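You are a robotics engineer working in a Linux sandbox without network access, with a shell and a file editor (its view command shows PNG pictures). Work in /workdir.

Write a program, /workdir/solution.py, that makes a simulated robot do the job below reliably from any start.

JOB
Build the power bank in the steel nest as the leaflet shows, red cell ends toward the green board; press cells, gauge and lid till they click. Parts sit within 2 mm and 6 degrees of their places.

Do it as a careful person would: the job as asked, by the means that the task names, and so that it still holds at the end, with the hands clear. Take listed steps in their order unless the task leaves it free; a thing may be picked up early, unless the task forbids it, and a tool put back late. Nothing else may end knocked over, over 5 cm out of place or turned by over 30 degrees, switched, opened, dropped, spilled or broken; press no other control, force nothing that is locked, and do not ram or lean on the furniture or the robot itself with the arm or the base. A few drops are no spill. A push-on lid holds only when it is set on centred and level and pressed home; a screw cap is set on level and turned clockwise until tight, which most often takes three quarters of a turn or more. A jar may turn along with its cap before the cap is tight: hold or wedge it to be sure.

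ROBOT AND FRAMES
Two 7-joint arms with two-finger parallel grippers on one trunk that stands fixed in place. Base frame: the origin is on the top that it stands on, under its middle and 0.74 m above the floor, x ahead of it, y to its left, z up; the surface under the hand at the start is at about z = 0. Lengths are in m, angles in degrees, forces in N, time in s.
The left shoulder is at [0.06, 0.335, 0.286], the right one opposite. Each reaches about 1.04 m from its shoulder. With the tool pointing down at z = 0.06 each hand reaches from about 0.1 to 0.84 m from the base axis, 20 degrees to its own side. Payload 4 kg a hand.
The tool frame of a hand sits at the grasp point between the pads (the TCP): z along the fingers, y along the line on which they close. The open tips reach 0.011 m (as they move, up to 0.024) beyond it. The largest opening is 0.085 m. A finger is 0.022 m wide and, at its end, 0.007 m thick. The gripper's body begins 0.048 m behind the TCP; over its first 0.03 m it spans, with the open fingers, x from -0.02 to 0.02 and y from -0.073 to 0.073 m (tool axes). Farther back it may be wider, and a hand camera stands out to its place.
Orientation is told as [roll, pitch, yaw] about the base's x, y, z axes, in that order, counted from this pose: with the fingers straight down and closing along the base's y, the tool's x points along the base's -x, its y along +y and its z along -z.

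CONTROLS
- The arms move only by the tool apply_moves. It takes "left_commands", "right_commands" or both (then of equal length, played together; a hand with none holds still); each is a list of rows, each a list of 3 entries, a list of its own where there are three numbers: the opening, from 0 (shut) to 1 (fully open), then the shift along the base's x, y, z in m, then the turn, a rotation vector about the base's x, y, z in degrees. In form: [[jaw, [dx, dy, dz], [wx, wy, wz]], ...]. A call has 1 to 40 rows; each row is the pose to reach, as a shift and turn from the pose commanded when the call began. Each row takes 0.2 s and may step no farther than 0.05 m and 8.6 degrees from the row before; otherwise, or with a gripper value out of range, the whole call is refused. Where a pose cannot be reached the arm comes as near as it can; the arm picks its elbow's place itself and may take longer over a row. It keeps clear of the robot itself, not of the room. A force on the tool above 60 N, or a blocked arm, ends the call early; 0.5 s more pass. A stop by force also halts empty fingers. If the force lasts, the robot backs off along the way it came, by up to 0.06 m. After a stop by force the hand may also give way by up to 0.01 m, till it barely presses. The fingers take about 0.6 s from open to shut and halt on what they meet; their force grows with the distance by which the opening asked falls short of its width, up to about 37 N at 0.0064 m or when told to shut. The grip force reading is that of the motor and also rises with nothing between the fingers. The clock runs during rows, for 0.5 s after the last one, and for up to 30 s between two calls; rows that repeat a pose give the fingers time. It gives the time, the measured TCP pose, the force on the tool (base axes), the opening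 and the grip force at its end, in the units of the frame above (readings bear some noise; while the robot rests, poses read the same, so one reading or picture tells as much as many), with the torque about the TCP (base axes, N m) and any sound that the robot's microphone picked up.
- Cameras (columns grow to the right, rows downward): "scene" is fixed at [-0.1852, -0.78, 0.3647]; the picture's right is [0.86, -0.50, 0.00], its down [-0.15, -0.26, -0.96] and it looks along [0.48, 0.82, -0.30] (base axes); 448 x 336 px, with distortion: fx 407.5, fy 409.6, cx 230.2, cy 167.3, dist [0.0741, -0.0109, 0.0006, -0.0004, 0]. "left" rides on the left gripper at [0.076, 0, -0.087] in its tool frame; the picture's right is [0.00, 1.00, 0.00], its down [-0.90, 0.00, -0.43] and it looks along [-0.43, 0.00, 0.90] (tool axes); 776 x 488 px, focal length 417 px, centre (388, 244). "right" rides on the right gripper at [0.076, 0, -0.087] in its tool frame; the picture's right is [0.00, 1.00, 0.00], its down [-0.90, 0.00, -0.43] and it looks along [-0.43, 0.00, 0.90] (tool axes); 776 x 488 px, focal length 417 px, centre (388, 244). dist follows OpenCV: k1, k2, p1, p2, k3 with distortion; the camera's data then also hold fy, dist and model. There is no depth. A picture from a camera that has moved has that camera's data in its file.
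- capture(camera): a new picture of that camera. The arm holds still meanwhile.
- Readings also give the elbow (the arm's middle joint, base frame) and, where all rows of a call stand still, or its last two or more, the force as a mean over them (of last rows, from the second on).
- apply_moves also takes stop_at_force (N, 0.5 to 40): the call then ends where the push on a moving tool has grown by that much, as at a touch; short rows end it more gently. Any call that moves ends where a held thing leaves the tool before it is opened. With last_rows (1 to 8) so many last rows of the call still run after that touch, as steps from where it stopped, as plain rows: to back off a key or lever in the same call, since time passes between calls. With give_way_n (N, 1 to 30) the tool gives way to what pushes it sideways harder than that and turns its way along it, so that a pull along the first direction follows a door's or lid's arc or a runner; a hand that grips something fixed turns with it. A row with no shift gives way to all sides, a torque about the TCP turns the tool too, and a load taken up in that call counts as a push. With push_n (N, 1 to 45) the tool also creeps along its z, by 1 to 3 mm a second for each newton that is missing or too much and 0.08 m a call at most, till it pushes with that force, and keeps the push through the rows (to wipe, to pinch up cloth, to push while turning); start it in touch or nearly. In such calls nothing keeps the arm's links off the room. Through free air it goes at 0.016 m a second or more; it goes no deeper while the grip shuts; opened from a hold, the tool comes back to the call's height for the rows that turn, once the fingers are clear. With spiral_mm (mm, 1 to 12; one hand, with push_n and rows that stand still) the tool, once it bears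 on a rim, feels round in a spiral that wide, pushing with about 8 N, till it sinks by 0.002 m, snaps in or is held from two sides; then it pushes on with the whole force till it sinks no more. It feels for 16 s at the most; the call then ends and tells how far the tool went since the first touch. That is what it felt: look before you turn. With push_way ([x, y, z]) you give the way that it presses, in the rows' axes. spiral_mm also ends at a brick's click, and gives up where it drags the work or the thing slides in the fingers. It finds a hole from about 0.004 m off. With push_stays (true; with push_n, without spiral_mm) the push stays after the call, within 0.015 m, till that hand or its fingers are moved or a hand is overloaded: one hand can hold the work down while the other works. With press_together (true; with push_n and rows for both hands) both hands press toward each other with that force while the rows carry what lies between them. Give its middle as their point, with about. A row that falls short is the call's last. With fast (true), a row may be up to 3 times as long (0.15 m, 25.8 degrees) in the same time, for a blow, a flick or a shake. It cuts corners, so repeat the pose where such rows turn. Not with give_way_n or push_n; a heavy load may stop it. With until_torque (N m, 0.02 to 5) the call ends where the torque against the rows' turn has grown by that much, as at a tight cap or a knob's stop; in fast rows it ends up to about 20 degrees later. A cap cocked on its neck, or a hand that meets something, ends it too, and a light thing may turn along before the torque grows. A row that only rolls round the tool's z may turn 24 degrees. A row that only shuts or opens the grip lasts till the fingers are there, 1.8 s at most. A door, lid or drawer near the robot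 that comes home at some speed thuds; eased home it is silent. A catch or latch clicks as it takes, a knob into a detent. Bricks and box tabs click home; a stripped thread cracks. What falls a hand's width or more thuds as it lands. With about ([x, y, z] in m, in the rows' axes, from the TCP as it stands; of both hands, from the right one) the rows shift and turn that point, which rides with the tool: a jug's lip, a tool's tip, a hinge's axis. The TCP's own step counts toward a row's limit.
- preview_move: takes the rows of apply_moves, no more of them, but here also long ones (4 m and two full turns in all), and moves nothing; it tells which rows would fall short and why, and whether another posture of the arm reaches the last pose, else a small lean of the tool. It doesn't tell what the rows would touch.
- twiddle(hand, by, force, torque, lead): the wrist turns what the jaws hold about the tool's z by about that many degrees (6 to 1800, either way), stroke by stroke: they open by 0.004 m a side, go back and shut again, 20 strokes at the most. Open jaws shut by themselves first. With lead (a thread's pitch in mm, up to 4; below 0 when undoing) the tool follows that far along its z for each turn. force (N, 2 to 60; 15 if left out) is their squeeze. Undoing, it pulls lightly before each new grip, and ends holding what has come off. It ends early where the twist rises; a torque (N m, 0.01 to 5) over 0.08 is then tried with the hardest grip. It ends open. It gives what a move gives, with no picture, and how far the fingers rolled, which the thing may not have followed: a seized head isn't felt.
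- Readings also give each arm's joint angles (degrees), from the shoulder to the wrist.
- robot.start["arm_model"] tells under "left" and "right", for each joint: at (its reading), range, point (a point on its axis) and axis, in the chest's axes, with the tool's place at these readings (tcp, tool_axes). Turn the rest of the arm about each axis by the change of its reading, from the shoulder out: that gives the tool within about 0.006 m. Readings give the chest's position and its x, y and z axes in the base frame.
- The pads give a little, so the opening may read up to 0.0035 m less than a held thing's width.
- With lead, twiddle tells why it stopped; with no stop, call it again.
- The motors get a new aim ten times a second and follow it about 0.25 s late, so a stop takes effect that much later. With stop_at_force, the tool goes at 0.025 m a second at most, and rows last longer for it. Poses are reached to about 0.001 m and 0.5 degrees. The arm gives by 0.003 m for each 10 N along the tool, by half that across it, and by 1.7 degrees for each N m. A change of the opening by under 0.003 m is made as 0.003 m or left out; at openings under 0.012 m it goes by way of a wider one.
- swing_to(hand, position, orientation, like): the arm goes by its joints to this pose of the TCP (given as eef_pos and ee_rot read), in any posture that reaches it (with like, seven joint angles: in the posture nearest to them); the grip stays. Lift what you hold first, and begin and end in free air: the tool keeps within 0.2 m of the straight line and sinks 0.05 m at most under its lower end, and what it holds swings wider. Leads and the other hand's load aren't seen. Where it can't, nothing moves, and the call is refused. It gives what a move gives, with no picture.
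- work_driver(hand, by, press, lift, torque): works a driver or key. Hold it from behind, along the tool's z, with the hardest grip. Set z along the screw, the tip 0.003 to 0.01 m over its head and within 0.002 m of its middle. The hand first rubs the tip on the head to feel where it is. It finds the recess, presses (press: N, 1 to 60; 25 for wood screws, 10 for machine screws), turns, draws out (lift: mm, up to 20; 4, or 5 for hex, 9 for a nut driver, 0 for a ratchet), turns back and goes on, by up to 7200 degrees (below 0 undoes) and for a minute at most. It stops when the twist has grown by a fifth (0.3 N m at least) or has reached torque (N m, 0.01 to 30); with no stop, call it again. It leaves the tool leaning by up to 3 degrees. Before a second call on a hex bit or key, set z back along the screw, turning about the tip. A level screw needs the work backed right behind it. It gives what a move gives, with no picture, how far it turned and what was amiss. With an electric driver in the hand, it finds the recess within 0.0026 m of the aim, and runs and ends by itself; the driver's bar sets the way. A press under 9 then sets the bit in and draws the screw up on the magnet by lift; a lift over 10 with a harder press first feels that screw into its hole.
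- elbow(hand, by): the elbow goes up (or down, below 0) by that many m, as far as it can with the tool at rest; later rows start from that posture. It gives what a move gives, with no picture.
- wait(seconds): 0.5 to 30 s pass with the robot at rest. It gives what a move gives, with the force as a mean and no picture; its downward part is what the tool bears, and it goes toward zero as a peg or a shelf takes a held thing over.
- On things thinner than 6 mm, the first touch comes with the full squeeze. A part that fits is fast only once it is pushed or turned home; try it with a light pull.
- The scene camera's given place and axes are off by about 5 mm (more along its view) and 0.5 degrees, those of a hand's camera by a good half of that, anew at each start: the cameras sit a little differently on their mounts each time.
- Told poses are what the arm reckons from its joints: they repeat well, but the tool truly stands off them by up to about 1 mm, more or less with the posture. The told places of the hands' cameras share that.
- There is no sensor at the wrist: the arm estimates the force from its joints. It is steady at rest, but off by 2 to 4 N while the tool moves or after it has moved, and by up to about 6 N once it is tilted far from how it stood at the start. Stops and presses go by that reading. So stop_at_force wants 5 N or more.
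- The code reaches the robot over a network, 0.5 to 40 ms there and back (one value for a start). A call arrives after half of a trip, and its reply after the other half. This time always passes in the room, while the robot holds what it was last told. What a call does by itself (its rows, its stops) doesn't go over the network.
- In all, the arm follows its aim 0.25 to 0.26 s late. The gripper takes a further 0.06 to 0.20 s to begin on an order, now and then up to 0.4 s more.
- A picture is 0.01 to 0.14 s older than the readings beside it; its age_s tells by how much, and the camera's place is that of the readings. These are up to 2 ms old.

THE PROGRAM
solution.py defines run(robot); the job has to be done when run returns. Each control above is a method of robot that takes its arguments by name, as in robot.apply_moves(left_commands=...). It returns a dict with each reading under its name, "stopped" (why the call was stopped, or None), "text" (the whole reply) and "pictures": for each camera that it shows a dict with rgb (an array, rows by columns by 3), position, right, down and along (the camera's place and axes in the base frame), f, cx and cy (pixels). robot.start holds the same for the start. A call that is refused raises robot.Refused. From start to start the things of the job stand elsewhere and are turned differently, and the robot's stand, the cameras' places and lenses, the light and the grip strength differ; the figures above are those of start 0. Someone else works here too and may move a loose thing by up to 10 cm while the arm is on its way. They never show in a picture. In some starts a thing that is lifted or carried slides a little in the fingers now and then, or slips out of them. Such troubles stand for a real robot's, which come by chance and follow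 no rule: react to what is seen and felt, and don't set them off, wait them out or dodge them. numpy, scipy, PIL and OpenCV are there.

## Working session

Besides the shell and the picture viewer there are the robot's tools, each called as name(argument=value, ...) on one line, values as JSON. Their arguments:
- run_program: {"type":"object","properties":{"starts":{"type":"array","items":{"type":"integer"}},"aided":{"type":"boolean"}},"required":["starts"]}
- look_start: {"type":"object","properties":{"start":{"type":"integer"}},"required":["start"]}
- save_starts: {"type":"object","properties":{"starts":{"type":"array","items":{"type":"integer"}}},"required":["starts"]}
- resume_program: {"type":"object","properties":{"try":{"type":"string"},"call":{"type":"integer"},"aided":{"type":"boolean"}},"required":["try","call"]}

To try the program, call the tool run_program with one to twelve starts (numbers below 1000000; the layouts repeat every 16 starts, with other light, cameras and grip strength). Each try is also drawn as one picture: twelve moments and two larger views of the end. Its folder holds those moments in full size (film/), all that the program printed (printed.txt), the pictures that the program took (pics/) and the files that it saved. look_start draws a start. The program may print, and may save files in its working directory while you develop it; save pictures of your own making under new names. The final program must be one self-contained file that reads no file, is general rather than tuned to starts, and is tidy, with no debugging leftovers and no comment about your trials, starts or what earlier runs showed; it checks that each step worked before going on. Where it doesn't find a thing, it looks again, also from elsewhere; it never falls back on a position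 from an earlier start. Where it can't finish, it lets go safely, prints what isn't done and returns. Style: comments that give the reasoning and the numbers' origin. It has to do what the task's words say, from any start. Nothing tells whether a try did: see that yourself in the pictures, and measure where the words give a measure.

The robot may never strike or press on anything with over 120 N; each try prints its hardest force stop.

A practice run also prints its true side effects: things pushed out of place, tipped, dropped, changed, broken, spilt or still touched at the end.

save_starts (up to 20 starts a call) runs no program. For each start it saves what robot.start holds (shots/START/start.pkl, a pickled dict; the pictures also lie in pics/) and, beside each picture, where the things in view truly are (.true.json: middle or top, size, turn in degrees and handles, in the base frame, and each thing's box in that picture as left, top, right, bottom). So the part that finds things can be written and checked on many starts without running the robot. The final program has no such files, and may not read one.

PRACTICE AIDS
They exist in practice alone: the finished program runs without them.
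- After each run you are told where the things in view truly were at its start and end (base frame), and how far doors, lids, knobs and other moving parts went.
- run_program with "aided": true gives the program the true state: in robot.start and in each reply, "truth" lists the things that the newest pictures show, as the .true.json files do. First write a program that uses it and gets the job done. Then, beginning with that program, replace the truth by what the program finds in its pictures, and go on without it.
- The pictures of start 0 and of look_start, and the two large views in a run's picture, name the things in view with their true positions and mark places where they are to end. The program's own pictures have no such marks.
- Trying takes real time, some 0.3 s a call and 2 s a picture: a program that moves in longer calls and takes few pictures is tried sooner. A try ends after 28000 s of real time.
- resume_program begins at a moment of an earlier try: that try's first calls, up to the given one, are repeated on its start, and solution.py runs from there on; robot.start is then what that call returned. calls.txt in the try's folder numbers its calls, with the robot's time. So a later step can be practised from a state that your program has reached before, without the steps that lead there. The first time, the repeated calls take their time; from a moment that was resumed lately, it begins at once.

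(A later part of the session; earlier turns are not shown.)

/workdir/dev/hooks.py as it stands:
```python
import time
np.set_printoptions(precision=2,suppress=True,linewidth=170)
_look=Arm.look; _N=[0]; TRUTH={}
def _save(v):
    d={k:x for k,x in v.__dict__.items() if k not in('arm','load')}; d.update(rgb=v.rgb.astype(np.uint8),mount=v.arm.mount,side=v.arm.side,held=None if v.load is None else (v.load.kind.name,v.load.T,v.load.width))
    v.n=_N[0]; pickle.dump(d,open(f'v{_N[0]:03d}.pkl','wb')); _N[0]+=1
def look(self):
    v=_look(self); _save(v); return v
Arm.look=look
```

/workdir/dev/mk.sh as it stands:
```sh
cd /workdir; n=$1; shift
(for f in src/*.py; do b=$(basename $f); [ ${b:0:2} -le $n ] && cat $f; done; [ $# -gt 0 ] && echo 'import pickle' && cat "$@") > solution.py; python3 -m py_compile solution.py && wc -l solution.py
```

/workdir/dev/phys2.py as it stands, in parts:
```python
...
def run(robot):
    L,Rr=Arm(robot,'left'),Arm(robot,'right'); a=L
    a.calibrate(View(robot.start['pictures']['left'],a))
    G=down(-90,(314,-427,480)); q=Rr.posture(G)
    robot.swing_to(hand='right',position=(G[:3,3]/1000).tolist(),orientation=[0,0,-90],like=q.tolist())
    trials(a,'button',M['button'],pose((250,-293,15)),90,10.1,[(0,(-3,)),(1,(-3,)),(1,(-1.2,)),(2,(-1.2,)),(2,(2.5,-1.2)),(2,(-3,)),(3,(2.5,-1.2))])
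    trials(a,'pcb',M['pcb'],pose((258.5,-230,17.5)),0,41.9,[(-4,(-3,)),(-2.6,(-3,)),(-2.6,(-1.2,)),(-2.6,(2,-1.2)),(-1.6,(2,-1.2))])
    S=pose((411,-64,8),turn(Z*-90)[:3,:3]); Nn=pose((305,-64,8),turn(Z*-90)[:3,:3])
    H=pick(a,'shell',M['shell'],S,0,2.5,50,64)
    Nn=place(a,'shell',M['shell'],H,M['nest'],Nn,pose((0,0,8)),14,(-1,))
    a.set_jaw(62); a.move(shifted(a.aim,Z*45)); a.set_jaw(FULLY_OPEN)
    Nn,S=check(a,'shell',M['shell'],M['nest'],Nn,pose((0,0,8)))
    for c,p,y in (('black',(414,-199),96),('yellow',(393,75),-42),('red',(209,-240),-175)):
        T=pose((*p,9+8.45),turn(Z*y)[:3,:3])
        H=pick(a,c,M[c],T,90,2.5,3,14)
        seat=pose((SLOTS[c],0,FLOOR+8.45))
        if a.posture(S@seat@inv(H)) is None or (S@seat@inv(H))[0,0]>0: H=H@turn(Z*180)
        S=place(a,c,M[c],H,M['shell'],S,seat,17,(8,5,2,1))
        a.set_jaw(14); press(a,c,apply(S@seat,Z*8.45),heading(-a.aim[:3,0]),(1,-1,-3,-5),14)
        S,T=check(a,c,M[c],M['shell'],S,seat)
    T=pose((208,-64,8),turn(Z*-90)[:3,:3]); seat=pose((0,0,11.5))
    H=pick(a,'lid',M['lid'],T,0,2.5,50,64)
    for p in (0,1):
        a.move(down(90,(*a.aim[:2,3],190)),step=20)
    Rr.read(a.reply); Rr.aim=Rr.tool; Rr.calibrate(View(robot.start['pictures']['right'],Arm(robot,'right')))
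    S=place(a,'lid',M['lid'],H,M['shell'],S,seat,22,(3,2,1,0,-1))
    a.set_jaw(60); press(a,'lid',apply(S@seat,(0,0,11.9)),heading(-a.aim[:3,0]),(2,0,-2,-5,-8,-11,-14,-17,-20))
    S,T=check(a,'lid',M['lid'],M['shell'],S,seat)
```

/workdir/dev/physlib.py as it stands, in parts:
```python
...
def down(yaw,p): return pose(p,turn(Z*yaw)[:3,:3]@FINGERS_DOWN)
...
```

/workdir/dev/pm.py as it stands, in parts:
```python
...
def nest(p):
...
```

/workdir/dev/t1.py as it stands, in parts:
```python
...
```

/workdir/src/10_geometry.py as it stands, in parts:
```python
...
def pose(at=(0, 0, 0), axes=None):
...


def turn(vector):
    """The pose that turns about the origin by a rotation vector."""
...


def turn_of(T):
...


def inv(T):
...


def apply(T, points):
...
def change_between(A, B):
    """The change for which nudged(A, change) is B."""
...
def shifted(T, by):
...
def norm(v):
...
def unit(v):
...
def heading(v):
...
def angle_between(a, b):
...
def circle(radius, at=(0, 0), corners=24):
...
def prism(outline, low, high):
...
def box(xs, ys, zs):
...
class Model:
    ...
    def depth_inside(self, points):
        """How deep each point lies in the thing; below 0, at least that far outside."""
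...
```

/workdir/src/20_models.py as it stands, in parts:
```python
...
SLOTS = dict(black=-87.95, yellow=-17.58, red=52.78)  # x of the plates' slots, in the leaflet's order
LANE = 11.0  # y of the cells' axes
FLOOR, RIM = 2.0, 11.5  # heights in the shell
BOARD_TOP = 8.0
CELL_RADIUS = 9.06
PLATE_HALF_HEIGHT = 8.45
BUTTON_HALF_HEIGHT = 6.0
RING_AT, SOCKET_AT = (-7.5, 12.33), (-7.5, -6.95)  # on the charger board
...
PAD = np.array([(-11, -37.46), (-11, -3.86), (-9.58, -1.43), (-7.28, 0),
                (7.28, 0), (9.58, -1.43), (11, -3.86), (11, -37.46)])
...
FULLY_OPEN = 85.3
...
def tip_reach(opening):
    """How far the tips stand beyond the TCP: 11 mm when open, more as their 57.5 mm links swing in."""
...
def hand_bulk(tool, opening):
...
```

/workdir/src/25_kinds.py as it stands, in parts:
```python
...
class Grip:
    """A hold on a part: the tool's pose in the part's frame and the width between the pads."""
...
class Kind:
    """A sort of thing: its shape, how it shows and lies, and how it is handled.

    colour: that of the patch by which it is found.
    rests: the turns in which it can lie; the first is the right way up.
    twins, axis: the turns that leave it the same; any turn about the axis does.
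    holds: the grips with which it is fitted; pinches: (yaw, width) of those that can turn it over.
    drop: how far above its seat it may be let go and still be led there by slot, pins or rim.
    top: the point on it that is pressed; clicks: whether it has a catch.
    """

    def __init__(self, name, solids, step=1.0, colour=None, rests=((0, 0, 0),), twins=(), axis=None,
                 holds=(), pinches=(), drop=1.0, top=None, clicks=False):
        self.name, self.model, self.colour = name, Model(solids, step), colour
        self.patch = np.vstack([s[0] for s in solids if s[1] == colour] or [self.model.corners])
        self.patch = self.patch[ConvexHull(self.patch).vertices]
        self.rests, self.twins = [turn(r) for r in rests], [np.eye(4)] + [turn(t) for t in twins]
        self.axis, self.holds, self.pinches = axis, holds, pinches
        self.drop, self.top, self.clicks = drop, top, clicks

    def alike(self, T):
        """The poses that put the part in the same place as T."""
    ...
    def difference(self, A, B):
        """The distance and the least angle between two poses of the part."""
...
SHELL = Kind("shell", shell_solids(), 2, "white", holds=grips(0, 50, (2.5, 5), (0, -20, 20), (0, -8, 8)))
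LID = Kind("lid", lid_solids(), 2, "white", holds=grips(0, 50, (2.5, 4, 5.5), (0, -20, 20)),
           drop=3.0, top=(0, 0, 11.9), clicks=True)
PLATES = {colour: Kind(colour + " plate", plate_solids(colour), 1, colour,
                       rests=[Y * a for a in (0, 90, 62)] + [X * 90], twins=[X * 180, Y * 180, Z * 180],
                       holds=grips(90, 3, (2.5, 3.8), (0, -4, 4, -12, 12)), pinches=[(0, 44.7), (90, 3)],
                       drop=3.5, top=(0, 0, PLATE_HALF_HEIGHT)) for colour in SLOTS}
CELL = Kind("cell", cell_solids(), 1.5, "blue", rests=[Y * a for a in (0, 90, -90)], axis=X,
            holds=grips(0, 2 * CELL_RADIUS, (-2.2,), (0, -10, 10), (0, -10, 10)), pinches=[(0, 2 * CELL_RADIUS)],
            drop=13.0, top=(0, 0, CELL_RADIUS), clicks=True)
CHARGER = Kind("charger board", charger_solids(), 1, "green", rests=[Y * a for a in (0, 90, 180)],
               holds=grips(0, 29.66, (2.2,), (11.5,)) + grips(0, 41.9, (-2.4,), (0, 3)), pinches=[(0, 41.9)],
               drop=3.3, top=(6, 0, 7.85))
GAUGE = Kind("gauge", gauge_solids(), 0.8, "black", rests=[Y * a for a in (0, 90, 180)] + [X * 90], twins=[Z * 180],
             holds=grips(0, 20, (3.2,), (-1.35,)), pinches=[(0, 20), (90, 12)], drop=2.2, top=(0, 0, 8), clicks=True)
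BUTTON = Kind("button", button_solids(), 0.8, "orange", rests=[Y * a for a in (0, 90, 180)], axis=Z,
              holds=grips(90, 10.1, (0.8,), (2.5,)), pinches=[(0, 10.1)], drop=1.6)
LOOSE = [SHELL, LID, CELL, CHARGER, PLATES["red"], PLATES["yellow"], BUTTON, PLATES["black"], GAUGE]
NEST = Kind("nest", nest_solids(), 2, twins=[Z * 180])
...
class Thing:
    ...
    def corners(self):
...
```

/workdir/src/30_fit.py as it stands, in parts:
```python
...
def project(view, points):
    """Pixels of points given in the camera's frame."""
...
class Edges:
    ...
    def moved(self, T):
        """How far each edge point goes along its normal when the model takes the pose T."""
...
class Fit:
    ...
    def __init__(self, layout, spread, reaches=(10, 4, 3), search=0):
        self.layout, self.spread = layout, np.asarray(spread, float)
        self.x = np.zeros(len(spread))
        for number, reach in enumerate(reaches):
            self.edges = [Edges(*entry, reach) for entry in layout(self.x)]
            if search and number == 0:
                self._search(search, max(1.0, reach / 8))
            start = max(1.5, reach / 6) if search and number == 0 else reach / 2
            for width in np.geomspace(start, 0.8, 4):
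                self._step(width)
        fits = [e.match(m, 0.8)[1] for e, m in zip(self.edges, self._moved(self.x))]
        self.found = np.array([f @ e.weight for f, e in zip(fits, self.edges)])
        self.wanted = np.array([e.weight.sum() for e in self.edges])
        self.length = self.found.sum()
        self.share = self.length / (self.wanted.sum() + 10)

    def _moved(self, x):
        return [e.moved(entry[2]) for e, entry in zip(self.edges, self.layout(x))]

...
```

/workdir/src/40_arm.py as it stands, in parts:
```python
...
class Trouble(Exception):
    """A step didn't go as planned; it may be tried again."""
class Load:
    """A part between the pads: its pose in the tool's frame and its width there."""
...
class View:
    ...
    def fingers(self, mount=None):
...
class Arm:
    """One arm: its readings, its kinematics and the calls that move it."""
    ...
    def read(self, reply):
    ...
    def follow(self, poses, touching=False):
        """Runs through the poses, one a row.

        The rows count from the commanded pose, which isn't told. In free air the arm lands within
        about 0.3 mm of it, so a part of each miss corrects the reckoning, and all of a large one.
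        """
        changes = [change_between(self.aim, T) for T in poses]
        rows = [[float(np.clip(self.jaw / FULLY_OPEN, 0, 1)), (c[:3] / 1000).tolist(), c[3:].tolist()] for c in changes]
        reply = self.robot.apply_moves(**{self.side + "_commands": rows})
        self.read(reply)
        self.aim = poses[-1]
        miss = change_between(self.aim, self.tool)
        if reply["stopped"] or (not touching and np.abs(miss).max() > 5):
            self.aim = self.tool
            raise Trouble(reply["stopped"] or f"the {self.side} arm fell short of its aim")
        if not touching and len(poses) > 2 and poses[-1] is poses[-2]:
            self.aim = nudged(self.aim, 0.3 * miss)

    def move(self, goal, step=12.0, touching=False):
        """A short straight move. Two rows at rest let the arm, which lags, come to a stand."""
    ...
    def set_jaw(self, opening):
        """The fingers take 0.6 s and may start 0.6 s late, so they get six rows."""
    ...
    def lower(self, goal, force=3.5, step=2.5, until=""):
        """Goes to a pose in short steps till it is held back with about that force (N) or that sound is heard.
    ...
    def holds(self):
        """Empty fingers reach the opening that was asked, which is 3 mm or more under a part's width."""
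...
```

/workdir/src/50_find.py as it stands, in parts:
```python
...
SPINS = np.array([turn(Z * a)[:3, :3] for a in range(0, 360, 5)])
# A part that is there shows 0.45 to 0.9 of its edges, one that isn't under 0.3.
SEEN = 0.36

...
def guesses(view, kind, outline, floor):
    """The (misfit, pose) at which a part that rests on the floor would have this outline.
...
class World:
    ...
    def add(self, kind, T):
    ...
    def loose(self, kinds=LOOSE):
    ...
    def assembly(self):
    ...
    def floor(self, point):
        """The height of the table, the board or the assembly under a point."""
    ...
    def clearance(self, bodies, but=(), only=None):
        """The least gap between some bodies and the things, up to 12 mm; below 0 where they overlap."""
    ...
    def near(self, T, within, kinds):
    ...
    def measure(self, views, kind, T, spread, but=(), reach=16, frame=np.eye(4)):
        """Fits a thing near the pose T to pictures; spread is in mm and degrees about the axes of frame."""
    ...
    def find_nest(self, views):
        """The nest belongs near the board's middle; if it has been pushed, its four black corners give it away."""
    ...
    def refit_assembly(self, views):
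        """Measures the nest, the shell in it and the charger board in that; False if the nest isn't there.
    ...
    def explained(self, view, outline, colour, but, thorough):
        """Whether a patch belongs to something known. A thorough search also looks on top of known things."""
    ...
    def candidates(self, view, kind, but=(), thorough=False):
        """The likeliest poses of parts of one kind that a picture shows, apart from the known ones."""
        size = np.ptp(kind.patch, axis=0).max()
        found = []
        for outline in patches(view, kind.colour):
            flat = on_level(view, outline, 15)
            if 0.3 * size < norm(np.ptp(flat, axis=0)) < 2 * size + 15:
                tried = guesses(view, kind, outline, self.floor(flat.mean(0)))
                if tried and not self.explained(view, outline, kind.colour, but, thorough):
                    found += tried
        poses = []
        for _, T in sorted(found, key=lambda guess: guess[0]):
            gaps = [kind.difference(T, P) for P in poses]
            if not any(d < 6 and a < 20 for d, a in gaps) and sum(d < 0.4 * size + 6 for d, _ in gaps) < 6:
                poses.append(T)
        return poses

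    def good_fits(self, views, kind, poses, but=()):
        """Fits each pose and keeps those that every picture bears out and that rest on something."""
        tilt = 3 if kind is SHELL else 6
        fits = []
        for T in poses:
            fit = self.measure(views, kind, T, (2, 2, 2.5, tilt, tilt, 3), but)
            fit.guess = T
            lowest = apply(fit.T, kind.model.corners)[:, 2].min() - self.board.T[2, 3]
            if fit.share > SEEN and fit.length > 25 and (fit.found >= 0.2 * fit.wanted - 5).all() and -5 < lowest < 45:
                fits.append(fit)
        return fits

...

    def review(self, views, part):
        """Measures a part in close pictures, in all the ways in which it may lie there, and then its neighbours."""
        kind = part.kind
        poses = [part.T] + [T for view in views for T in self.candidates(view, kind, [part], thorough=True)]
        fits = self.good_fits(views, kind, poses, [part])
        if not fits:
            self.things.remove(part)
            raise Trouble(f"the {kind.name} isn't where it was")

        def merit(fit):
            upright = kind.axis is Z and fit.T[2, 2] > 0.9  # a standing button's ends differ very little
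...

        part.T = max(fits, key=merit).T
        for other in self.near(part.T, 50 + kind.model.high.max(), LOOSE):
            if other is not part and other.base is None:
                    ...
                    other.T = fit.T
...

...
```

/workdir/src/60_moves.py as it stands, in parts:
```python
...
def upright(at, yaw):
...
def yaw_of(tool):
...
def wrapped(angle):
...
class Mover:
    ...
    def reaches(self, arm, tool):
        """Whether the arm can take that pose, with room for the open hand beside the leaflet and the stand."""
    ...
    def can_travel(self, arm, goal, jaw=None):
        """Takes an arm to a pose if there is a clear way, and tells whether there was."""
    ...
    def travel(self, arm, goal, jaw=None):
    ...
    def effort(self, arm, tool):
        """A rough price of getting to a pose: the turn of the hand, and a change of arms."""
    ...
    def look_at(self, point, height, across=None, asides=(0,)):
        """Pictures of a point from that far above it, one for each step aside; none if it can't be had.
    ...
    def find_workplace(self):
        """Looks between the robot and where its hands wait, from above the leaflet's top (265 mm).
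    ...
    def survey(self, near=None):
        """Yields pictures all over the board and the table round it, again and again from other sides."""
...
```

View /workdir/pics/m.png

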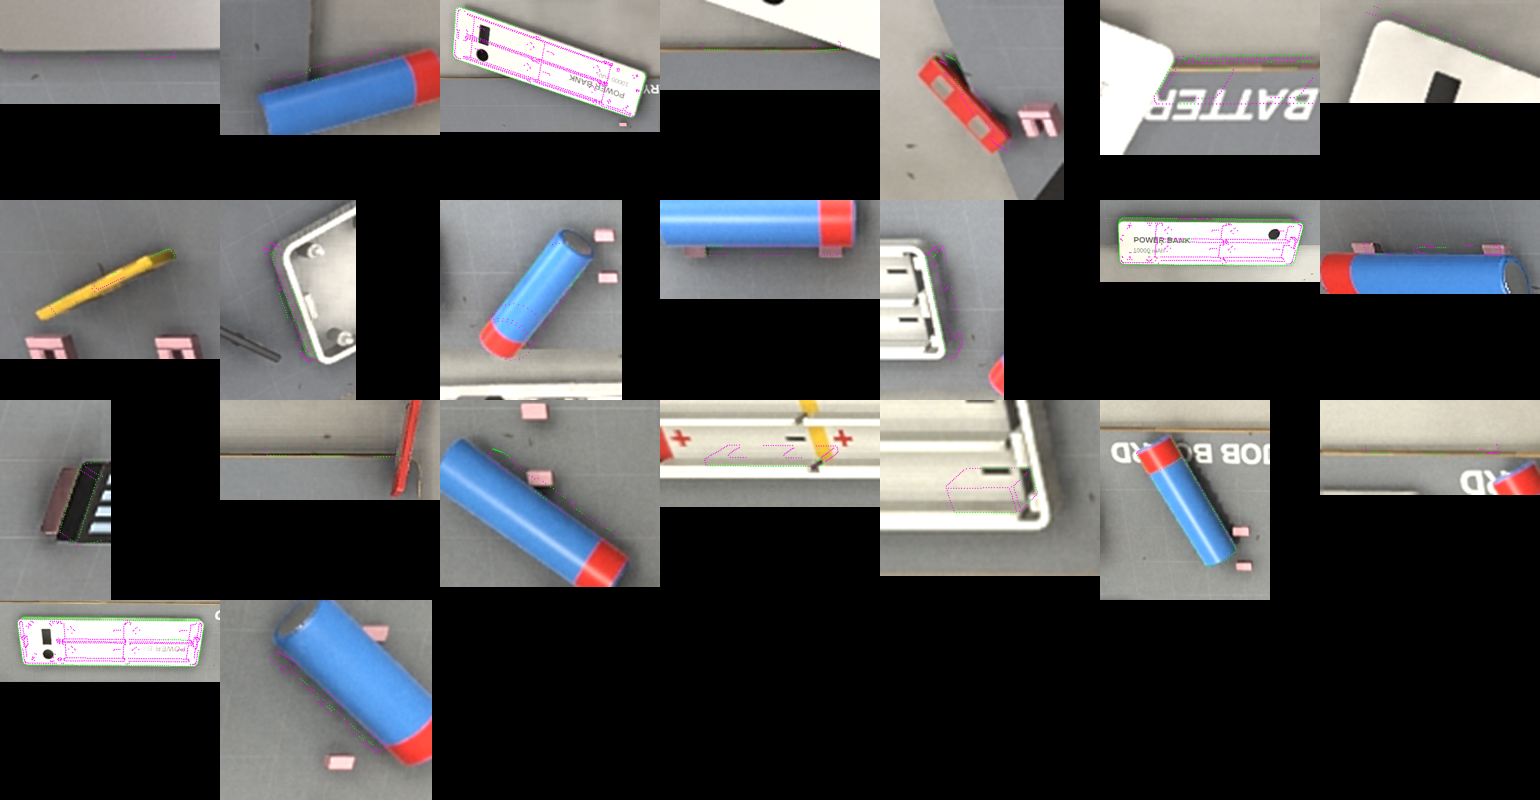

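```bash
cd /workdir; cat > dev/ed.py <<'E'
def sub(f,a,b):
    import glob
    f=glob.glob(f'/workdir/src/{f}_*.py')[0] if isinstance(f,int) else f
    s=open(f).read(); assert s.count(a)==1,(f,a,s.count(a)); open(f,'w').write(s.replace(a,b))
def between(f,a,b,new):
    import glob
    f=glob.glob(f'/workdir/src/{f}_*.py')[0]
    s=open(f).read(); i=s.index(a); j=len(s) if b is None else s.index(b,i+1); open(f,'w').write(s[:i]+new+s[j:])
E
python3 - <<'E'
exec(open('/workdir/dev/ed.py').read())
sub(25,'''    top: the point on it that is pressed; clicks: whether it has a catch.
''','''    top: the point on it that is pressed; clicks: whether it has a catch.
    plain: the share of its edges that it shows at least where it lies in the open.
''')
sub(25,'holds=(), pinches=(), drop=1.0, top=None, clicks=False):','holds=(), pinches=(), drop=1.0, top=None, clicks=False, plain=0.5, count=1):')
sub(25,'self.drop, self.top, self.clicks = drop, top, clicks','self.drop, self.top, self.clicks, self.plain, self.count = drop, top, clicks, plain, count')
sub(25,'top=(0, 0, CELL_RADIUS), clicks=True)','top=(0, 0, CELL_RADIUS), clicks=True, count=4)')
sub(25,'top=(6, 0, 7.85))','top=(6, 0, 7.85), plain=0.35)')
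sub(25,'drop=1.6)','drop=1.6, plain=0.4)')
between(50,'    def good_fits','    def review','''    def good_fits(self, views, kind, poses, least, but=()):
        """Fits each pose and keeps those that every picture bears out and that rest on something.

        One picture alone tells the height less well than the floor does.
        """
        tilt = 3 if kind is SHELL else 6
        fits = []
        for T in poses:
            fit = self.measure(views, kind, T, (2, 2, 2.5 if len(views) > 1 else 0.7, tilt, tilt, 3), but)
            lowest = apply(fit.T, kind.model.corners)[:, 2].min() - self.board.T[2, 3]
            if fit.share > least and fit.length > 25 and min(fit.found - 0.2 * fit.wanted) > -5 and -5 < lowest < 45:
                fits.append(fit)
        return fits

    def notice(self, view, sought=None):
        """Enters the loose parts that a picture shows at new places, and looks harder for a kind that is sought."""
        for kind in LOOSE:
            left = kind.count - sum(t.kind is kind for t in self.assembly()[1:])
            poses = self.candidates(view, kind, thorough=kind is sought) if left else []
            for fit in sorted(self.good_fits([view], kind, poses, kind.plain), key=lambda f: -f.share):
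                outline = project(view, apply(inv(view.camera) @ fit.T, kind.patch))
                if (not self.explained(view, outline, kind.colour, (), kind is sought)
                        and all(norm((fit.T - t.T)[:3, 3]) > 16 for t in self.things if t.kind is kind)):
                    self.add(kind, fit.T).credit = fit.share
            # Sightings beyond the number of parts are shadows and the like, unless they are about as good.
            ranked = sorted(self.loose([kind]), key=lambda t: -t.credit)
            for thing in ranked[left:]:
                if not left or thing.credit < 0.85 * ranked[left - 1].credit:
                    self.things.remove(thing)

''')
between(50,'        poses = [part.T] + [T for view','        for other in self.near(part.T, 50','''        fresh = [T for view in views for T in self.candidates(view, kind, [part], thorough=True)]
        known = self.good_fits(views, kind, [part.T], SEEN if part.laid else kind.plain, [part])
        fits = known + self.good_fits(views, kind, fresh, kind.plain, [part])
        if not fits:
            self.things.remove(part)
            raise Trouble(f"the {kind.name} isn't where it was")

        def merit(fit):
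            standing = kind.axis is Z and fit.T[2, 2] > 0.9  # a standing button's ends differ very little
            return fit.share - norm((fit.T - part.T)[:3, 3]) / 400 + 0.05 * standing + 0.1 * (part.laid and fit in known)

        best = max(fits, key=merit)
        part.T, part.credit = best.T, 1.0
''')
sub(50,'''# A part that is there shows 0.45 to 0.9 of its edges, one that isn't under 0.3.
SEEN = 0.36''','''# A part in its seat shows 0.35 to 0.8 of its edges, one that isn't there under 0.3.
SEEN = 0.3''')
E
cat > src/70_plan.py <<'E'


# ------------------------------------------------------------ choosing a grip

SQUEEZE = 3.5  # mm under a part's width: about 20 N
LEAST_OPENING = 12.0  # to get to a smaller one the fingers first open wider


def upward(tool):
    """The steepest way along which the pads slide off what is between them."""
    return unit(Z - tool[:3, 1] * tool[2, 1])


def release_opening(width):
    return max(LEAST_OPENING, width + 4)


def turning_grips(kind, lying, yaw, width):
    """Yields (grip, rest): pinches with a slanted hand that suit a part as it lies and as it will rest.

    The part is turned about the line between the pads, by a quarter turn at the most, toward upright.
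    The hand leans to one side before and to the other after it, and the pads cover as much of the
    part as the two floors let them.
    """
    frame = turn(Z * yaw)
    up = (lying @ frame)[2, :3]
    if abs(up[1]) > 0.45:
        return
    now = np.degrees(np.arctan2(up[0], up[2]))
    then = 0 if abs(now) < 115 else 90 * np.sign(now)
    rest = turn(Y * -then) @ inv(frame)
    grid = box(np.arange(-45, 45, 0.8), (0,), np.arange(-45, 45, 0.8))
    contact = grid[kind.model.depth_inside(apply(frame, grid + Y * (width / 2 - 0.3))) > 0]
    middle = contact.mean(0)
    contact = contact[::len(contact) // 150 + 1]
    spots = middle + box(np.arange(-16, 16, 0.4), (0,), np.arange(-16, 16, 0.4))
    for share, raised in itertools.product((0.5, 0.39, 0.61), (0.4, 1.5, 3.5)):
        tilt = then + share * (now - then)
        pads = apply(turn(Y * tilt), prism(-PAD, -width / 2, width / 2)[:, [0, 2, 1]])
        free = np.ones(len(spots), bool)
        for T, gap in ((lying, raised), (rest, 0.8)):
            height = (T @ frame)[2, :3]
            free &= spots @ height + (pads @ height).min() > (kind.model.corners @ T[2, :3]).min() + gap
        on_pad = (contact - spots[free, None]) @ turn(Y * tilt)[:3, :3]
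        cover = np.clip(np.minimum(11 - np.abs(on_pad[..., 0]), on_pad[..., 2]), 0, 3).mean(1)
        if len(cover) and cover.max() > 0.15:
            tips = spots[free][np.argmax(cover - 0.002 * norm(spots[free] - middle))]
            for side in (1, -1):
                yield Grip(apply(frame, tips), yaw + 90 - 90 * side, width, side * tilt, 1.5 / cover.max()), rest


class Plan:
    """How to take a part, and where to put it down for a new grip if it can't go straight to its seat."""

    def __init__(self, arm, grip, lying, opening, stage):
        self.arm, self.grip, self.lying, self.opening, self.stage = arm, grip, lying, opening, stage


class Planner(Mover):
    def approach(self, part, tool, width):
        """The price of the tightness round a grip, and the opening with which to go down to it."""
        closed = self.world.clearance(hand_bulk(tool, width), [part])
        options = []
        for spare in (14, 9, 5):
            opening = max(LEAST_OPENING, width + spare)
            gap = min([closed] + [self.world.clearance(hand_bulk(shifted(tool, upward(tool) * up), opening), [part])
                                  for up in (0, 8, 18)])
            # A slight overlap may be an error of measure, and the hand feels its way down anyway.
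            price = np.inf if gap < -1.5 else 1.5 * max(0, 2 - gap) + 12 * max(0, -gap)
            options.append((price + 0.25 * (14 - spare), opening))
            if gap > 2 or closed < -1.5:
                break
        return min(options)

    def release_height(self, load, goal):
        """How far above its seat a part must be let go for the fingers to open freely; None if that is too far."""
        height = 0.0
        while height < load.kind.drop + 0.2:
            tool = shifted(goal, Z * height) @ inv(load.T)
            gap = min(self.world.clearance(hand_bulk(tool, opening))
                      for opening in (load.width, release_opening(load.width)))
            if gap > 0.3:
                return height
            height += 0.4 - gap
        return None

    def free_place(self, arm, load, rest, start):
        """A pose on the bare board, with room for the fingers all round, at which this hand can put its load down."""
        board, model = self.world.board.T, load.kind.model
        taken = cKDTree(np.vstack([apply(t.T, t.kind.model.points)[:, :2] for t in self.world.things]))
        rest = shifted(rest, Z * (BOARD_TOP - apply(rest, model.corners)[:, 2].min()))
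        options = []
        for x, y, yaw in itertools.product(range(-240, 241, 20), range(-120, 121, 20), range(0, 360, 30)):
            T = board @ pose((x, y, 0)) @ turn(Z * yaw) @ rest
            room = taken.query(apply(T, model.points[::9])[:, :2])[0].min()
            if room > 16:
                tool = T @ inv(load.T)
                options.append((0.01 * np.hypot(x, y) + 0.2 * max(0, 30 - room)
                                + 0.01 * abs(wrapped(yaw_of(tool) - yaw_of(start))), T, tool))
        for _, T, tool in sorted(options, key=lambda option: option[0])[:150]:
            if (self.reaches(arm, tool) and self.reaches(arm, shifted(tool, Z * 60))
                    and self.world.clearance([(model, shifted(T, Z))]) > 0.5
                    and self.world.clearance(hand_bulk(shifted(tool, Z * 5), load.width + 10)) > 3):
                return T
        return None

    def plan(self, part, goal):
        """The best way to get a part to its seat. Putting it down in between costs more than any second choice."""
        kind = part.kind
        options = []
        for lying in kind.alike(part.T):
            # Of two ways round that look the same, the one nearer to the seat's is taken.
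            spin = 0.02 * norm(turn_of(goal @ inv(lying))) * (kind is GAUGE)
            ways = [(grip, rest, 0 if rest is None else 14) for grip in kind.holds for rest in (None, np.eye(4))]
            if lying[2, 2] < 0.97:
                ways += [(*way, 14) for pinch in kind.pinches for way in turning_grips(kind, lying, *pinch)]
            for (grip, rest, detour), arm in itertools.product(ways, self.arms):
                tool = lying @ grip.tool
                if tool[2, 2] < -0.45 and (rest is not None or lying[2, 2] > 0.8) and abs(tool[2, 1]) < 0.6:
                    price = grip.penalty + detour + spin + self.effort(arm, tool)
                    options.append((price, arm, grip, lying, rest))
        best, least = None, np.inf
        for price, arm, grip, lying, rest in sorted(options, key=lambda option: option[0]):
            tool, load = lying @ grip.tool, Load(kind, inv(grip.tool), grip.width)
            if price >= least:
                break
            poses = [tool] if rest is not None else [tool, goal @ grip.tool]
            if not all(self.reaches(arm, shifted(T, Z * up)) for T in poses for up in (0, 45)):
                continue
            tightness, opening = self.approach(part, tool, grip.width)
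            if price + tightness < least:
                stage = None if rest is None else self.free_place(arm, load, rest, tool)
                if (self.release_height(load, goal) if rest is None else stage) is not None:
                    best, least = Plan(arm, grip, lying, opening, stage), price + tightness
        if best is None:
            raise Trouble(f"the fingers can't get at the {kind.name}")
        return best
E
cat > src/80_job.py <<'E'


# ------------------------------------------------------------------- the job

ATTEMPTS = 16  # for each part; one that goes well takes three: to fit, to press and to check it
FULL_PRESS = 49.0  # N; a catch takes up to 45 N, and calls are stopped at 60 N
# Where a part that stopped short of its seat is tried next: about the play that it has there, in mm.
FEEL_ROUND = [(0, 0), (0, 0), (0.7, 0), (-0.7, 0), (0, 0.7), (0, -0.7)]


class Job(Planner):
    def __init__(self, robot):
        super().__init__(robot)
        self.last_seen = None  # where to begin a search

    def find(self, kind, goal):
        """A loose part of this kind: one that lies at the goal already, or else the likeliest."""
        views = self.survey(self.last_seen)
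        while not self.world.loose([kind]):
            view = next(views, None)
            if view is None:
                raise Trouble(f"no {kind.name} is to be seen")
            self.world.notice(view, kind)
        return max(self.world.loose([kind]), key=lambda t: t.credit + (norm((t.T - goal)[:3, 3]) < 8))

    def inspect(self, part):
        """Measures a part and what is round it in two close pictures, taken 90 mm apart."""
        self.last_seen = part.T[:3, 3]
        views = self.look_at(part.T[:3, 3], 145 + part.kind.model.high.max(), asides=(-45, 45))
        if not views:
            self.world.things.remove(part)
            raise Trouble(f"no camera gets near the {part.kind.name}")
        if norm((part.T - self.world.nest.T)[:3, 3]) < 100:
            self.check_assembly(views)
        self.world.review(views, part)

    def check_assembly(self, views):
        if not self.world.refit_assembly(views):
            board = self.world.board.T
            views = [view for x in (-70, 70) for view in
                     self.look_at(apply(board, (x, 0, 0)), 330, heading(board[:3, 0]))]
            self.world.find_nest(views)
            raise Trouble("the nest isn't where it was")

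    def pick(self, part, plan):
        arm, grip, kind = plan.arm, plan.grip, part.kind
        tool = plan.lying @ grip.tool
        self.travel(arm, shifted(tool, upward(tool) * 38), FULLY_OPEN)
        # A last look from this very posture takes out its errors, and shows if the part has just been moved.
        fit = self.world.measure([arm.look()], kind, plan.lying, (1, 1, 0.25, 0.5, 0.5, 0.7), [part], reach=10)
        if fit.share < SEEN or norm(fit.x[:3]) > 3:
            raise Trouble(f"the {kind.name} has moved")
        part.T, tool = fit.T, fit.T @ grip.tool
        arm.jaw = plan.opening
        arm.move(shifted(tool, upward(tool) * 26))
        arm.set_jaw(plan.opening)
        arm.move(shifted(tool, upward(tool) * 20), touching=True)
        if arm.lower(tool, force=5, step=5) > 1.6:
            raise Trouble(f"the fingers met something on their way down to the {kind.name}")
        arm.set_jaw(max(0, grip.width - SQUEEZE))
        arm.load = Load(kind, inv(grip.tool), grip.width)
        if not arm.holds():
            arm.load = None
            arm.set_jaw(plan.opening)
            raise Trouble(f"the fingers didn't close on the {kind.name}")
        self.world.things.remove(part)
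        arm.heard = ""
        arm.move(shifted(arm.aim, Z * 25), step=5)

    def refit_load(self, view):
        """Measures how the part sits in the fingers.

        The pads fix it across their faces. Along them it is either where it was or has slid by some mm
        and turned; that has to fit clearly better, as glare from the nest can hide the true edges.
        """
        arm = view.arm
        load = arm.load
        if not arm.holds():
            raise Trouble(f"the {load.kind.name} has slipped out")
        fits = [self.world.measure([view], load.kind, view.tool @ load.T, spread, [load], reach, view.tool)
                for spread, reach in (((0.5, 0.1, 0.4, 0.4, 0.8, 0.3), 8), ((3, 0.15, 3, 0.8, 5, 0.5), 30))]
        fit = fits[fits[1].share > fits[0].share + 0.06]
        if fit.share > 0.25:
            load.T = inv(view.tool) @ fit.T
        return fit.share > 0.25

    def let_go(self, arm, goal):
        """Opens just wide enough, draws the fingers off and enters the part where it should now be."""
        load, arm.load = arm.load, None
        part = self.world.add(load.kind, goal)
        part.laid, part.credit = True, 1.0
        arm.set_jaw(release_opening(load.width))
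        arm.move(shifted(arm.aim, upward(arm.aim) * 22), step=5)

    def put_down(self, goal=None):
        """Sets the load down on the bare board, by touch."""
        arm = self.active
        if goal is None:
            held = arm.tool @ arm.load.T
            rest = np.eye(4) if held[2, 2] > 0.8 else pose(axes=held[:3, :3])
            goal = self.free_place(arm, arm.load, rest, arm.tool)
            if goal is None:
                raise Trouble(f"there is no room to put the {arm.load.kind.name} down")
        self.travel(arm, shifted(goal, Z * 18) @ inv(arm.load.T))
        self.refit_load(arm.look())
        tool = goal @ inv(arm.load.T)
        arm.move(shifted(tool, Z * 14))
        arm.lower(shifted(tool, Z * 2), force=3, step=4)
        arm.lower(shifted(tool, -Z * 5), force=1.6, step=0.7)
        self.let_go(arm, goal)

    def insert(self, base, seat, miss):
        """Holds the load over its seat, lines the two up in one picture, lowers it and lets it go."""
        arm, load = self.active, self.active.load
        top = max(thing.corners[:, 2].max() for thing in self.world.assembly())
        rise = top + 4 - apply(base.T @ seat, load.kind.model.corners)[:, 2].min()
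        for _ in range(4):
            hover = shifted(base.T @ seat, Z * rise) @ inv(load.T)
            change = change_between(arm.aim, hover)
            if _ and np.abs(change).max() < 1.5:
                break
            if np.abs(change).max() < 20:
                arm.move(hover, step=5)
            elif not self.can_travel(arm, hover):
                return self.put_down()
            view = arm.look()
            if not self.refit_load(view):
                return self.put_down()
            self.check_assembly([view])
        goal = base.T @ seat
        height = self.release_height(load, goal)
        if height is None:
            return self.put_down()
        tool = goal @ pose((*FEEL_ROUND[miss % len(FEEL_ROUND)], 0)) @ inv(load.T)
        arm.move(shifted(tool, Z * (rise - 1)), step=5)
        height += arm.lower(shifted(tool, Z * height), force=4 if miss == 0 else 8)
        if height > load.kind.drop + 0.7:
            arm.move(shifted(tool, Z * rise), step=4)
            raise Trouble(f"the {load.kind.name} stopped {height:.1f} mm above its seat")
        self.let_go(arm, goal)

    def press(self, part, goal, number):
        """Presses a part home with the shut fingers: till it clicks, or lightly if it has no catch.

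        Further presses go toward either end of it, short of the button where it stands out of the lid.
        """
        kind = part.kind
        along = X if kind.model.high[0] > kind.model.high[1] else Y
        point = apply(goal, kind.top + along * kind.model.high * (0, -0.42, 0.42)[number % 3])
        options = [(arm, upright(point + Z * tip_reach(0), heading(goal[:3, :3] @ along) + side))
                   for arm in self.arms for side in (0, 180)]
        proud = max(0, part.corners[:, 2].max() - point[2])
        for arm, tool in sorted(options, key=lambda option: self.effort(*option)):
            if self.reaches(arm, tool) and self.can_travel(arm, shifted(tool, Z * (proud + 12)), jaw=0):
                arm.set_jaw(0)
                arm.move(shifted(tool, Z * (proud + 2)), step=4, touching=True)
                arm.heard = ""
                arm.lower(shifted(tool, -Z * 26), FULL_PRESS if kind.clicks else 8, step=2, until="snap")
                return arm.move(shifted(tool, Z * 15), step=5)
        raise Trouble(f"no hand gets over the {kind.name} to press it")

    def install(self, kind, base, seat):
        """Gets one part into its seat. Each round starts from what is seen, so it also mends what went wrong."""
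        misses = presses = 0
        clicked = False
        for _ in range(ATTEMPTS):
            try:
                if self.active.load is None:
                    part = self.find(kind, base.T @ seat)
                    self.inspect(part)
                    goal = base.T @ seat
                    off, angle = (inv(goal) @ part.T)[:3, 3], kind.difference(part.T, goal)[1]
                    # The job allows 2 mm and 6 degrees; the rest is kept for the errors of measure.
                    home = norm(off[:2]) < 1.4 and abs(off[2]) < 1.0 and angle < 4.5
                    if home and (clicked or presses >= 3 or not kind.clicks):
                        part.base = base
                        return part
                    if kind.top is not None and norm(off[:2]) < 2.5 and abs(off[2]) < 8 and angle < 12 and presses < 4:
                        self.press(part, goal, presses)
                        presses, clicked = presses + 1, clicked or "snap" in self.active.heard
                        continue
                    part.credit = 0.5  # if this one can't be had, another cell may
                    plan = self.plan(part, goal)
                    self.pick(part, plan)
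                    misses = presses = 0
                    clicked = False
                    if plan.stage is not None:
                        self.put_down(plan.stage)
                        continue
                if misses >= len(FEEL_ROUND):
                    self.put_down()
                    continue
                misses += 1
                self.insert(base, seat, misses - 1)
                clicked = "snap" in self.active.heard
            except Trouble as trouble:
                print(f"{kind.name}: {trouble}")
                arm = self.active
                if arm.load is not None and not arm.holds():
                    arm.load, self.last_seen = None, arm.tool[:3, 3]
        raise Trouble(f"the {kind.name} couldn't be fitted")

    def steps(self):
        """The leaflet's order: (kind, the kind that it is fitted to, its pose there)."""
        yield SHELL, NEST, pose(Z * 8)
        for colour, x in SLOTS.items():
            yield PLATES[colour], SHELL, pose((x, 0, FLOOR + PLATE_HALF_HEIGHT))
        for ends, y in itertools.product((("black", "yellow"), ("yellow", "red")), (LANE, -LANE)):
            yield CELL, SHELL, pose((np.mean([SLOTS[end] for end in ends]), y, FLOOR + CELL_RADIUS - 0.2))
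        yield CHARGER, SHELL, pose((74, 0, 11.7))
        yield GAUGE, CHARGER, pose((*SOCKET_AT, 1.6))
        yield BUTTON, CHARGER, pose((*RING_AT, 1.6 + BUTTON_HALF_HEIGHT))
        yield LID, SHELL, pose(Z * RIM)

    def build(self):
        self.find_workplace()
        for view in itertools.islice(self.survey(), 6):
            self.world.notice(view)
        fitted = {NEST: self.world.nest}
        for kind, base, seat in self.steps():
            self.last_seen = None
            fitted[kind] = self.install(kind, fitted[base], seat)

    def stand_clear(self):
        arm = self.active
        if arm.load is not None:
            self.put_down()
        arm.move(shifted(arm.aim, Z * max(0, 160 - arm.aim[2, 3])), step=25)


def run(robot):
    job = Job(robot)
    try:
        job.build()
        print("The power bank is built.")
    except Trouble as trouble:
        print(f"Not done: {trouble}.")
    job.stand_clear()
E
cat > dev/trace.py <<'E'
# development tracing
import functools
_t0=time.process_time(); _calls=[0]
def _wrap(cls,name,post):
    f=getattr(cls,name)
    @functools.wraps(f)
    def g(self,*a,**k):
        r=f(self,*a,**k); post(self,r,*a,**k); return r
    setattr(cls,name,g)
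def _p(*a): print(f'[{_calls[0]} v{_N[0]-1} {time.process_time()-_t0:.0f}s]',*a)
def _count(self,r,reply):
    if self.side=='left' or reply.get('time',0)>0: pass
    Arm.reply=reply
class _Robot:
    def __init__(s,r): s._r=r
    def __getattr__(s,n):
        f=getattr(s._r,n)
        if n in('apply_moves','capture','elbow','swing_to','wait'):
            def g(*a,**k):
                r=f(*a,**k); _calls[0]+=1; return r
            return g
        return f
def _measure(self,fit,views,kind,T,spread,but=(),reach=16,frame=None):
    if any(isinstance(b,Load) for b in but): _p('   load',reach,round(fit.share,2),fit.x)
    elif kind is NEST or reach==5: _p('   ref',kind.name,round(fit.share,2),fit.x)
    elif reach==10: _p('   last look',round(fit.share,2),fit.x)
_wrap(World,'measure',_measure)
def _review(self,r,views,part):
    b=inv(self.nest.T)@part.T
    _p('seen',part.kind.name,'at',part.T[:3,3].round(1),'in nest',b[:3,3],turn_of(b).round(1),views[0].arm.side)
_wrap(World,'review',_review)
_wrap(World,'good_fits',lambda s,r,views,kind,poses,*a:len(views)>1 and _p('   fits',len(poses),[(round(f.share,2),round(angle_between(f.T[:3,2],Z))) for f in sorted(r,key=lambda f:-f.share)[:6]]))
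_wrap(Planner,'plan',lambda s,r,part,goal:_p('plan',r.arm.side,'w',r.grip.width,'pen',round(r.grip.penalty,1),'open',r.opening,'yaw',round(yaw_of(r.lying@r.grip.tool)),'tilt',round(angle_between((r.lying@r.grip.tool)[:3,2],-Z)),'stage',None if r.stage is None else r.stage[:3,3]))
_wrap(Arm,'lower',lambda s,r,goal,*a,**k:_p('   lower',a,k,'short',round(r,2),'F',s.force,'open',s.opening,s.heard))
_wrap(Job,'pick',lambda s,r,part,plan:_p('picked',plan.arm.opening,plan.arm.joints[2]))
_install=Job.install
def install(self,kind,base,seat):
    pickle.dump(dict(things=[(t.kind.name,t.T,None if t.base is None else self.world.things.index(t.base),t.credit) for t in self.world.things],arms=[(a.aim,a.jaw,a.mount) for a in self.arms],active=self.arms.index(self.active)),open(f'state{_calls[0]:04d}.pkl','wb'))
    _p('=====',kind.name); part=_install(self,kind,base,seat); _p('DONE',kind.name,change_between(seat,inv(base.T)@max(kind.alike(part.T),key=lambda T:np.trace(inv(base.T@seat)@T)))); return part
Job.install=install
_run=run
def run(robot): _run(_Robot(robot))
E
bash dev/mk.sh 99 dev/hooks.py dev/trace.py; export OMP_NUM_THREADS=1; python3 dev/t1.py runs/012_* | grep -v "^[0-9] cell"
```

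```text
1668 solution.py
1 lid 0.88 [ 0.9 -1.4 -1.5] -109 (-109.0, 7) 11
1    PHANTOM black plate 0.64 [ -26. -147.    8.] 8
2 charger board 0.55 [ 0.8 -0.4 -0.3] 0 (0.0, 0) 0
2 red plate 0.54 [-1.5  5.3  4.7] 117 (-103.0, 101) 73
2 button 0.78 [ 0.4 -0.  -0.5] -50 (24.0, 0) 172
2 black plate 0.88 [ 1.3 -0.  -0.9] 125 (-54.0, 0) 2
2 gauge 0.7 [ 0.7 -0.1 -0.7] 89 (-90.0, 0) 1
3 yellow plate 0.78 [ 0.2 -0.4 -1. ] 23 (-156.0, 0) 2
missing []
board [313.37 -63.73  -0.11] [  0.02   0.01 -89.95] 0.2874545224344529
2 lid 0.85 [ 0.1  0.1 -0.4] -135 (-135.0, 0) 0
2    PHANTOM gauge 0.62 [242. -30.  13.] 161
3 shell 0.83 [-0.8  0.2  0.2] -135 (-135.0, 0) 0
3 yellow plate 0.75 [-1.  -0.2 -0.7] 142 (143.0, 0) 2
3 black plate 0.66 [-1.2 -0.6 -0.5] 45 (-135.0, 0) 1
4 charger board 0.52 [-0.9  0.  -0.2] -45 (-45.0, 0) 1
4 red plate 0.86 [-1.4 -2.1 -5.7] 37 (36.0, 15) 7
4 button 0.6 [-0.4 -0.6 -0.2] -65 (175.0, 0) 174
4    PHANTOM black plate 0.59 [239. 142.  16.] 4
missing []
board [317.5  157.29  -0.01] [  -0.      0.   -134.93] 0.24479384342370322
1    PHANTOM cell 0.8 [-146. -111.   17.] 8
2 shell 0.82 [0.  0.5 0.2] -90 (-90.0, 0) 0
2 lid 0.98 [-0.1  0.3 -0.1] -90 (-90.0, 0) 0
2 charger board 0.54 [ 0.3  0.1 -0.3] 0 (0.0, 0) 1
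2 red plate 0.82 [ 0.6 -0.1 -0.9] 171 (170.0, 0) 3
2 gauge 0.78 [ 5.2 -6.4 -8.4] 90 (-90.0, 0) 3
3 yellow plate 0.73 [-0. -1. -1.] 163 (-18.0, 0) 1
3 button 0.45 [-0.5 -1.4 -0.5] 80 (90.0, 90) 90
3 black plate 0.89 [-0.5 -0.6 -1. ] -65 (-65.0, 0) 1
4 gauge 0.86 [-0.2 -0.  -0.4] -90 (-90.0, 0) 176
missing []
board [312.88 -63.52  -0.08] [  0.    -0.   -90.02] 0.3153688480408247
```

```bash
cd /workdir; python3 - <<'E'
exec(open('/workdir/dev/ed.py').read())
sub(30,'''        self.share = self.length / (self.wanted.sum() + 10)
''','''        self.share = self.length / (self.wanted.sum() + 10)
        # For comparing poses: by its share alone, a pose that shows few edges would win too easily.
        self.score = self.length - 0.25 * (self.wanted.sum() - self.length)
''')
sub(50,"kind.plain), key=lambda f: -f.share):","kind.plain), key=lambda f: -f.score):")
between(50,"        def merit(fit):","        best = max(fits","""        def merit(fit):
            standing = max(T[2, 2] for T in kind.alike(fit.T)) > 0.9  # the usual way, and so the likelier
            return (fit.score / max(f.score for f in fits) - norm((fit.T - part.T)[:3, 3]) / 300
                    + 0.08 * standing + 0.15 * (part.laid and fit in known))

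""")
sub(50,"""                tried = guesses(view, kind, outline, self.floor(flat.mean(0)))
""","""                floors = {round(self.floor(spot)) for spot in circle(6, flat.mean(0)[:2], 5)}
                tried = [guess for floor in floors for guess in guesses(view, kind, outline, floor)]
""")
sub(50,"for d, _ in gaps) < 6:","for d, _ in gaps) < 8:")
E
sed -i 's/(round(f.share,2),round(angle_between(f.T\[:3,2\],Z))) for f in sorted(r,key=lambda f:-f.share)\[:6\]/(int(f.score),float(round(f.share,2)),round(angle_between(f.T[:3,2],Z))) for f in sorted(r,key=lambda f:-f.score)[:5]/' dev/trace.py
bash dev/mk.sh 99 dev/hooks.py dev/trace.py
```

```text
1672 solution.py
```

run_program(starts=[2], aided=true)

```text
start 2: the program crashed; ended at 97 s after 59 calls; force stops 0; side effects: pb shell is still touched; picture: runs/013_start2/film.png
truly, at the start (base frame, m): power bank shell middle [0.411, -0.064, 0.016], turned -90.0 degrees; black contact plate middle [0.413, -0.198, 0.017], turned 96.0 degrees; yellow contact plate middle [0.392, 0.076, 0.017], turned -42.0 degrees; red contact plate middle [0.208, -0.239, 0.017], turned -175.0 degrees; charger board middle [0.258, -0.229, 0.02], turned 0.0 degrees; push button middle [0.249, -0.292, 0.014], turned 81.0 degrees; round cell middle [0.437, 0.136, 0.017], turned 25.0 degrees; round cell middle [0.349, 0.131, 0.017], turned 90.0 degrees; round cell middle [0.289, 0.131, 0.017], turned 90.0 degrees; round cell middle [0.129, 0.133, 0.009], turned -58.0 degrees; charge gauge middle [0.288, -0.299, 0.02], turned -90.0 degrees; power bank lid middle [0.208, -0.064, 0.014], turned -90.0 degrees; power bank leaflet middle [0.58, -0.064, 0.133], turned -90.0 degrees; assembly nest middle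 [0.305, -0.064, 0.015], turned -90.0 degrees; battery job board middle [0.313, -0.064, 0.008], turned -90.0 degrees
truly, at the end (base frame, m): power bank shell middle [0.306, -0.065, 0.034], turned -90.0 degrees; black contact plate middle [0.413, -0.198, 0.017], turned 96.0 degrees; yellow contact plate middle [0.392, 0.076, 0.017], turned -42.0 degrees; red contact plate middle [0.208, -0.239, 0.017], turned -175.0 degrees; charger board middle [0.258, -0.229, 0.02], turned 0.0 degrees; push button middle [0.249, -0.292, 0.014], turned 81.0 degrees; round cell middle [0.437, 0.136, 0.017], turned 25.0 degrees; round cell middle [0.349, 0.131, 0.017], turned 90.0 degrees; round cell middle [0.289, 0.131, 0.017], turned 90.0 degrees; round cell middle [0.129, 0.133, 0.009], turned -58.0 degrees; charge gauge middle [0.288, -0.299, 0.02], turned -90.0 degrees; power bank lid middle [0.208, -0.064, 0.014], turned -90.0 degrees; assembly nest middle [0.305, -0.064, 0.015], turned -90.0 degrees; battery job board middle [0.313, -0.064, 0.008], turned -90.0 degrees; power bank leaflet middle [0.58, -0.064, 0.133], turned -90.0 degrees
[6 v0 1s]    ref nest 0.85 [-0.22  0.09  0.14 -0.    0.01  0.04]
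[6 v0 1s]    ref nest 0.85 [ 0.16 -0.28 -0.2  -0.05  0.   -0.14]
[30 v6 13s] ===== shell
[39 v8 14s]    fits 1 [(3256, 0.89, 0)]
[39 v8 20s]    fits 12 [(3259, 0.89, 0), (3256, 0.89, 0), (3256, 0.89, 0), (1990, 0.62, 0), (1990, 0.62, 0)]
[39 v8 22s] seen shell at [410.4 -64.4   8.1] in nest [ -0.18 105.03  -0.5 ] [-0.2 -0.  -0.1] right
[39 v8 22s] plan right w 50 pen 0 open 64 yaw -90 tilt 0 stage None
[43 v9 22s]    last look 0.89 [-0.18  0.13 -0.18  0.06 -0.04  0.03]
[51 v9 22s]    lower () {'force': 5, 'step': 5} short 0.64 F [-0.6  0.9  1.3] open 64.0 
[53 v9 22s] picked 50.0 -16.1
[59 v10 22s]    load 8 0.73 [-0.06  0.   -0.49 -0.19  0.06  0.05]
[59 v10 23s]    load 30 0.73 [-0.06  0.01 -0.49 -0.2   0.06  0.05]
Traceback (most recent call last):
  File "solution.py", line 1672, in run
    def run(robot): _run(_Robot(robot))
                    ~~~~^^^^^^^^^^^^^^^
  File "solution.py", line 1616, in run
    job.build()
    ~~~~~~~~~^^
  File "solution.py", line 1604, in build
    fitted[kind] = self.install(kind, fitted[base], seat)
                   ~~~~~~~~~~~~^^^^^^^^^^^^^^^^^^^^^^^^^^
  File "solution.py", line 1669, in install
    _p('=====',kind.name); part=_install(self,kind,base,seat); _p('DONE',kind.name,change_between(seat,inv(base.T)@max(kind.alike(part.T),key=lambda T:np.trace(inv(base.T@seat)@T)))); return part
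                                ~~~~~~~~^^^^^^^^^^^^^^^^^^^^^
  File "solution.py", line 1576, in install
    self.insert(base, seat, misses - 1)
    ~~~~~~~~~~~^^^^^^^^^^^^^^^^^^^^^^^^
  File "solution.py", line 1509, in insert
    if not self.refit_load(view):
           ~~~~~~~~~~~~~~~^^^^^^
  File "solution.py", line 1464, in refit_load
    fit = fits[fits[1].share > fits[0].share + 0.06]
          ~~~~^^^^^^^^^^^^^^^^^^^^^^^^^^^^^^^^^^^^^^
TypeError: list indices must be integers or slices, not numpy.bool
```

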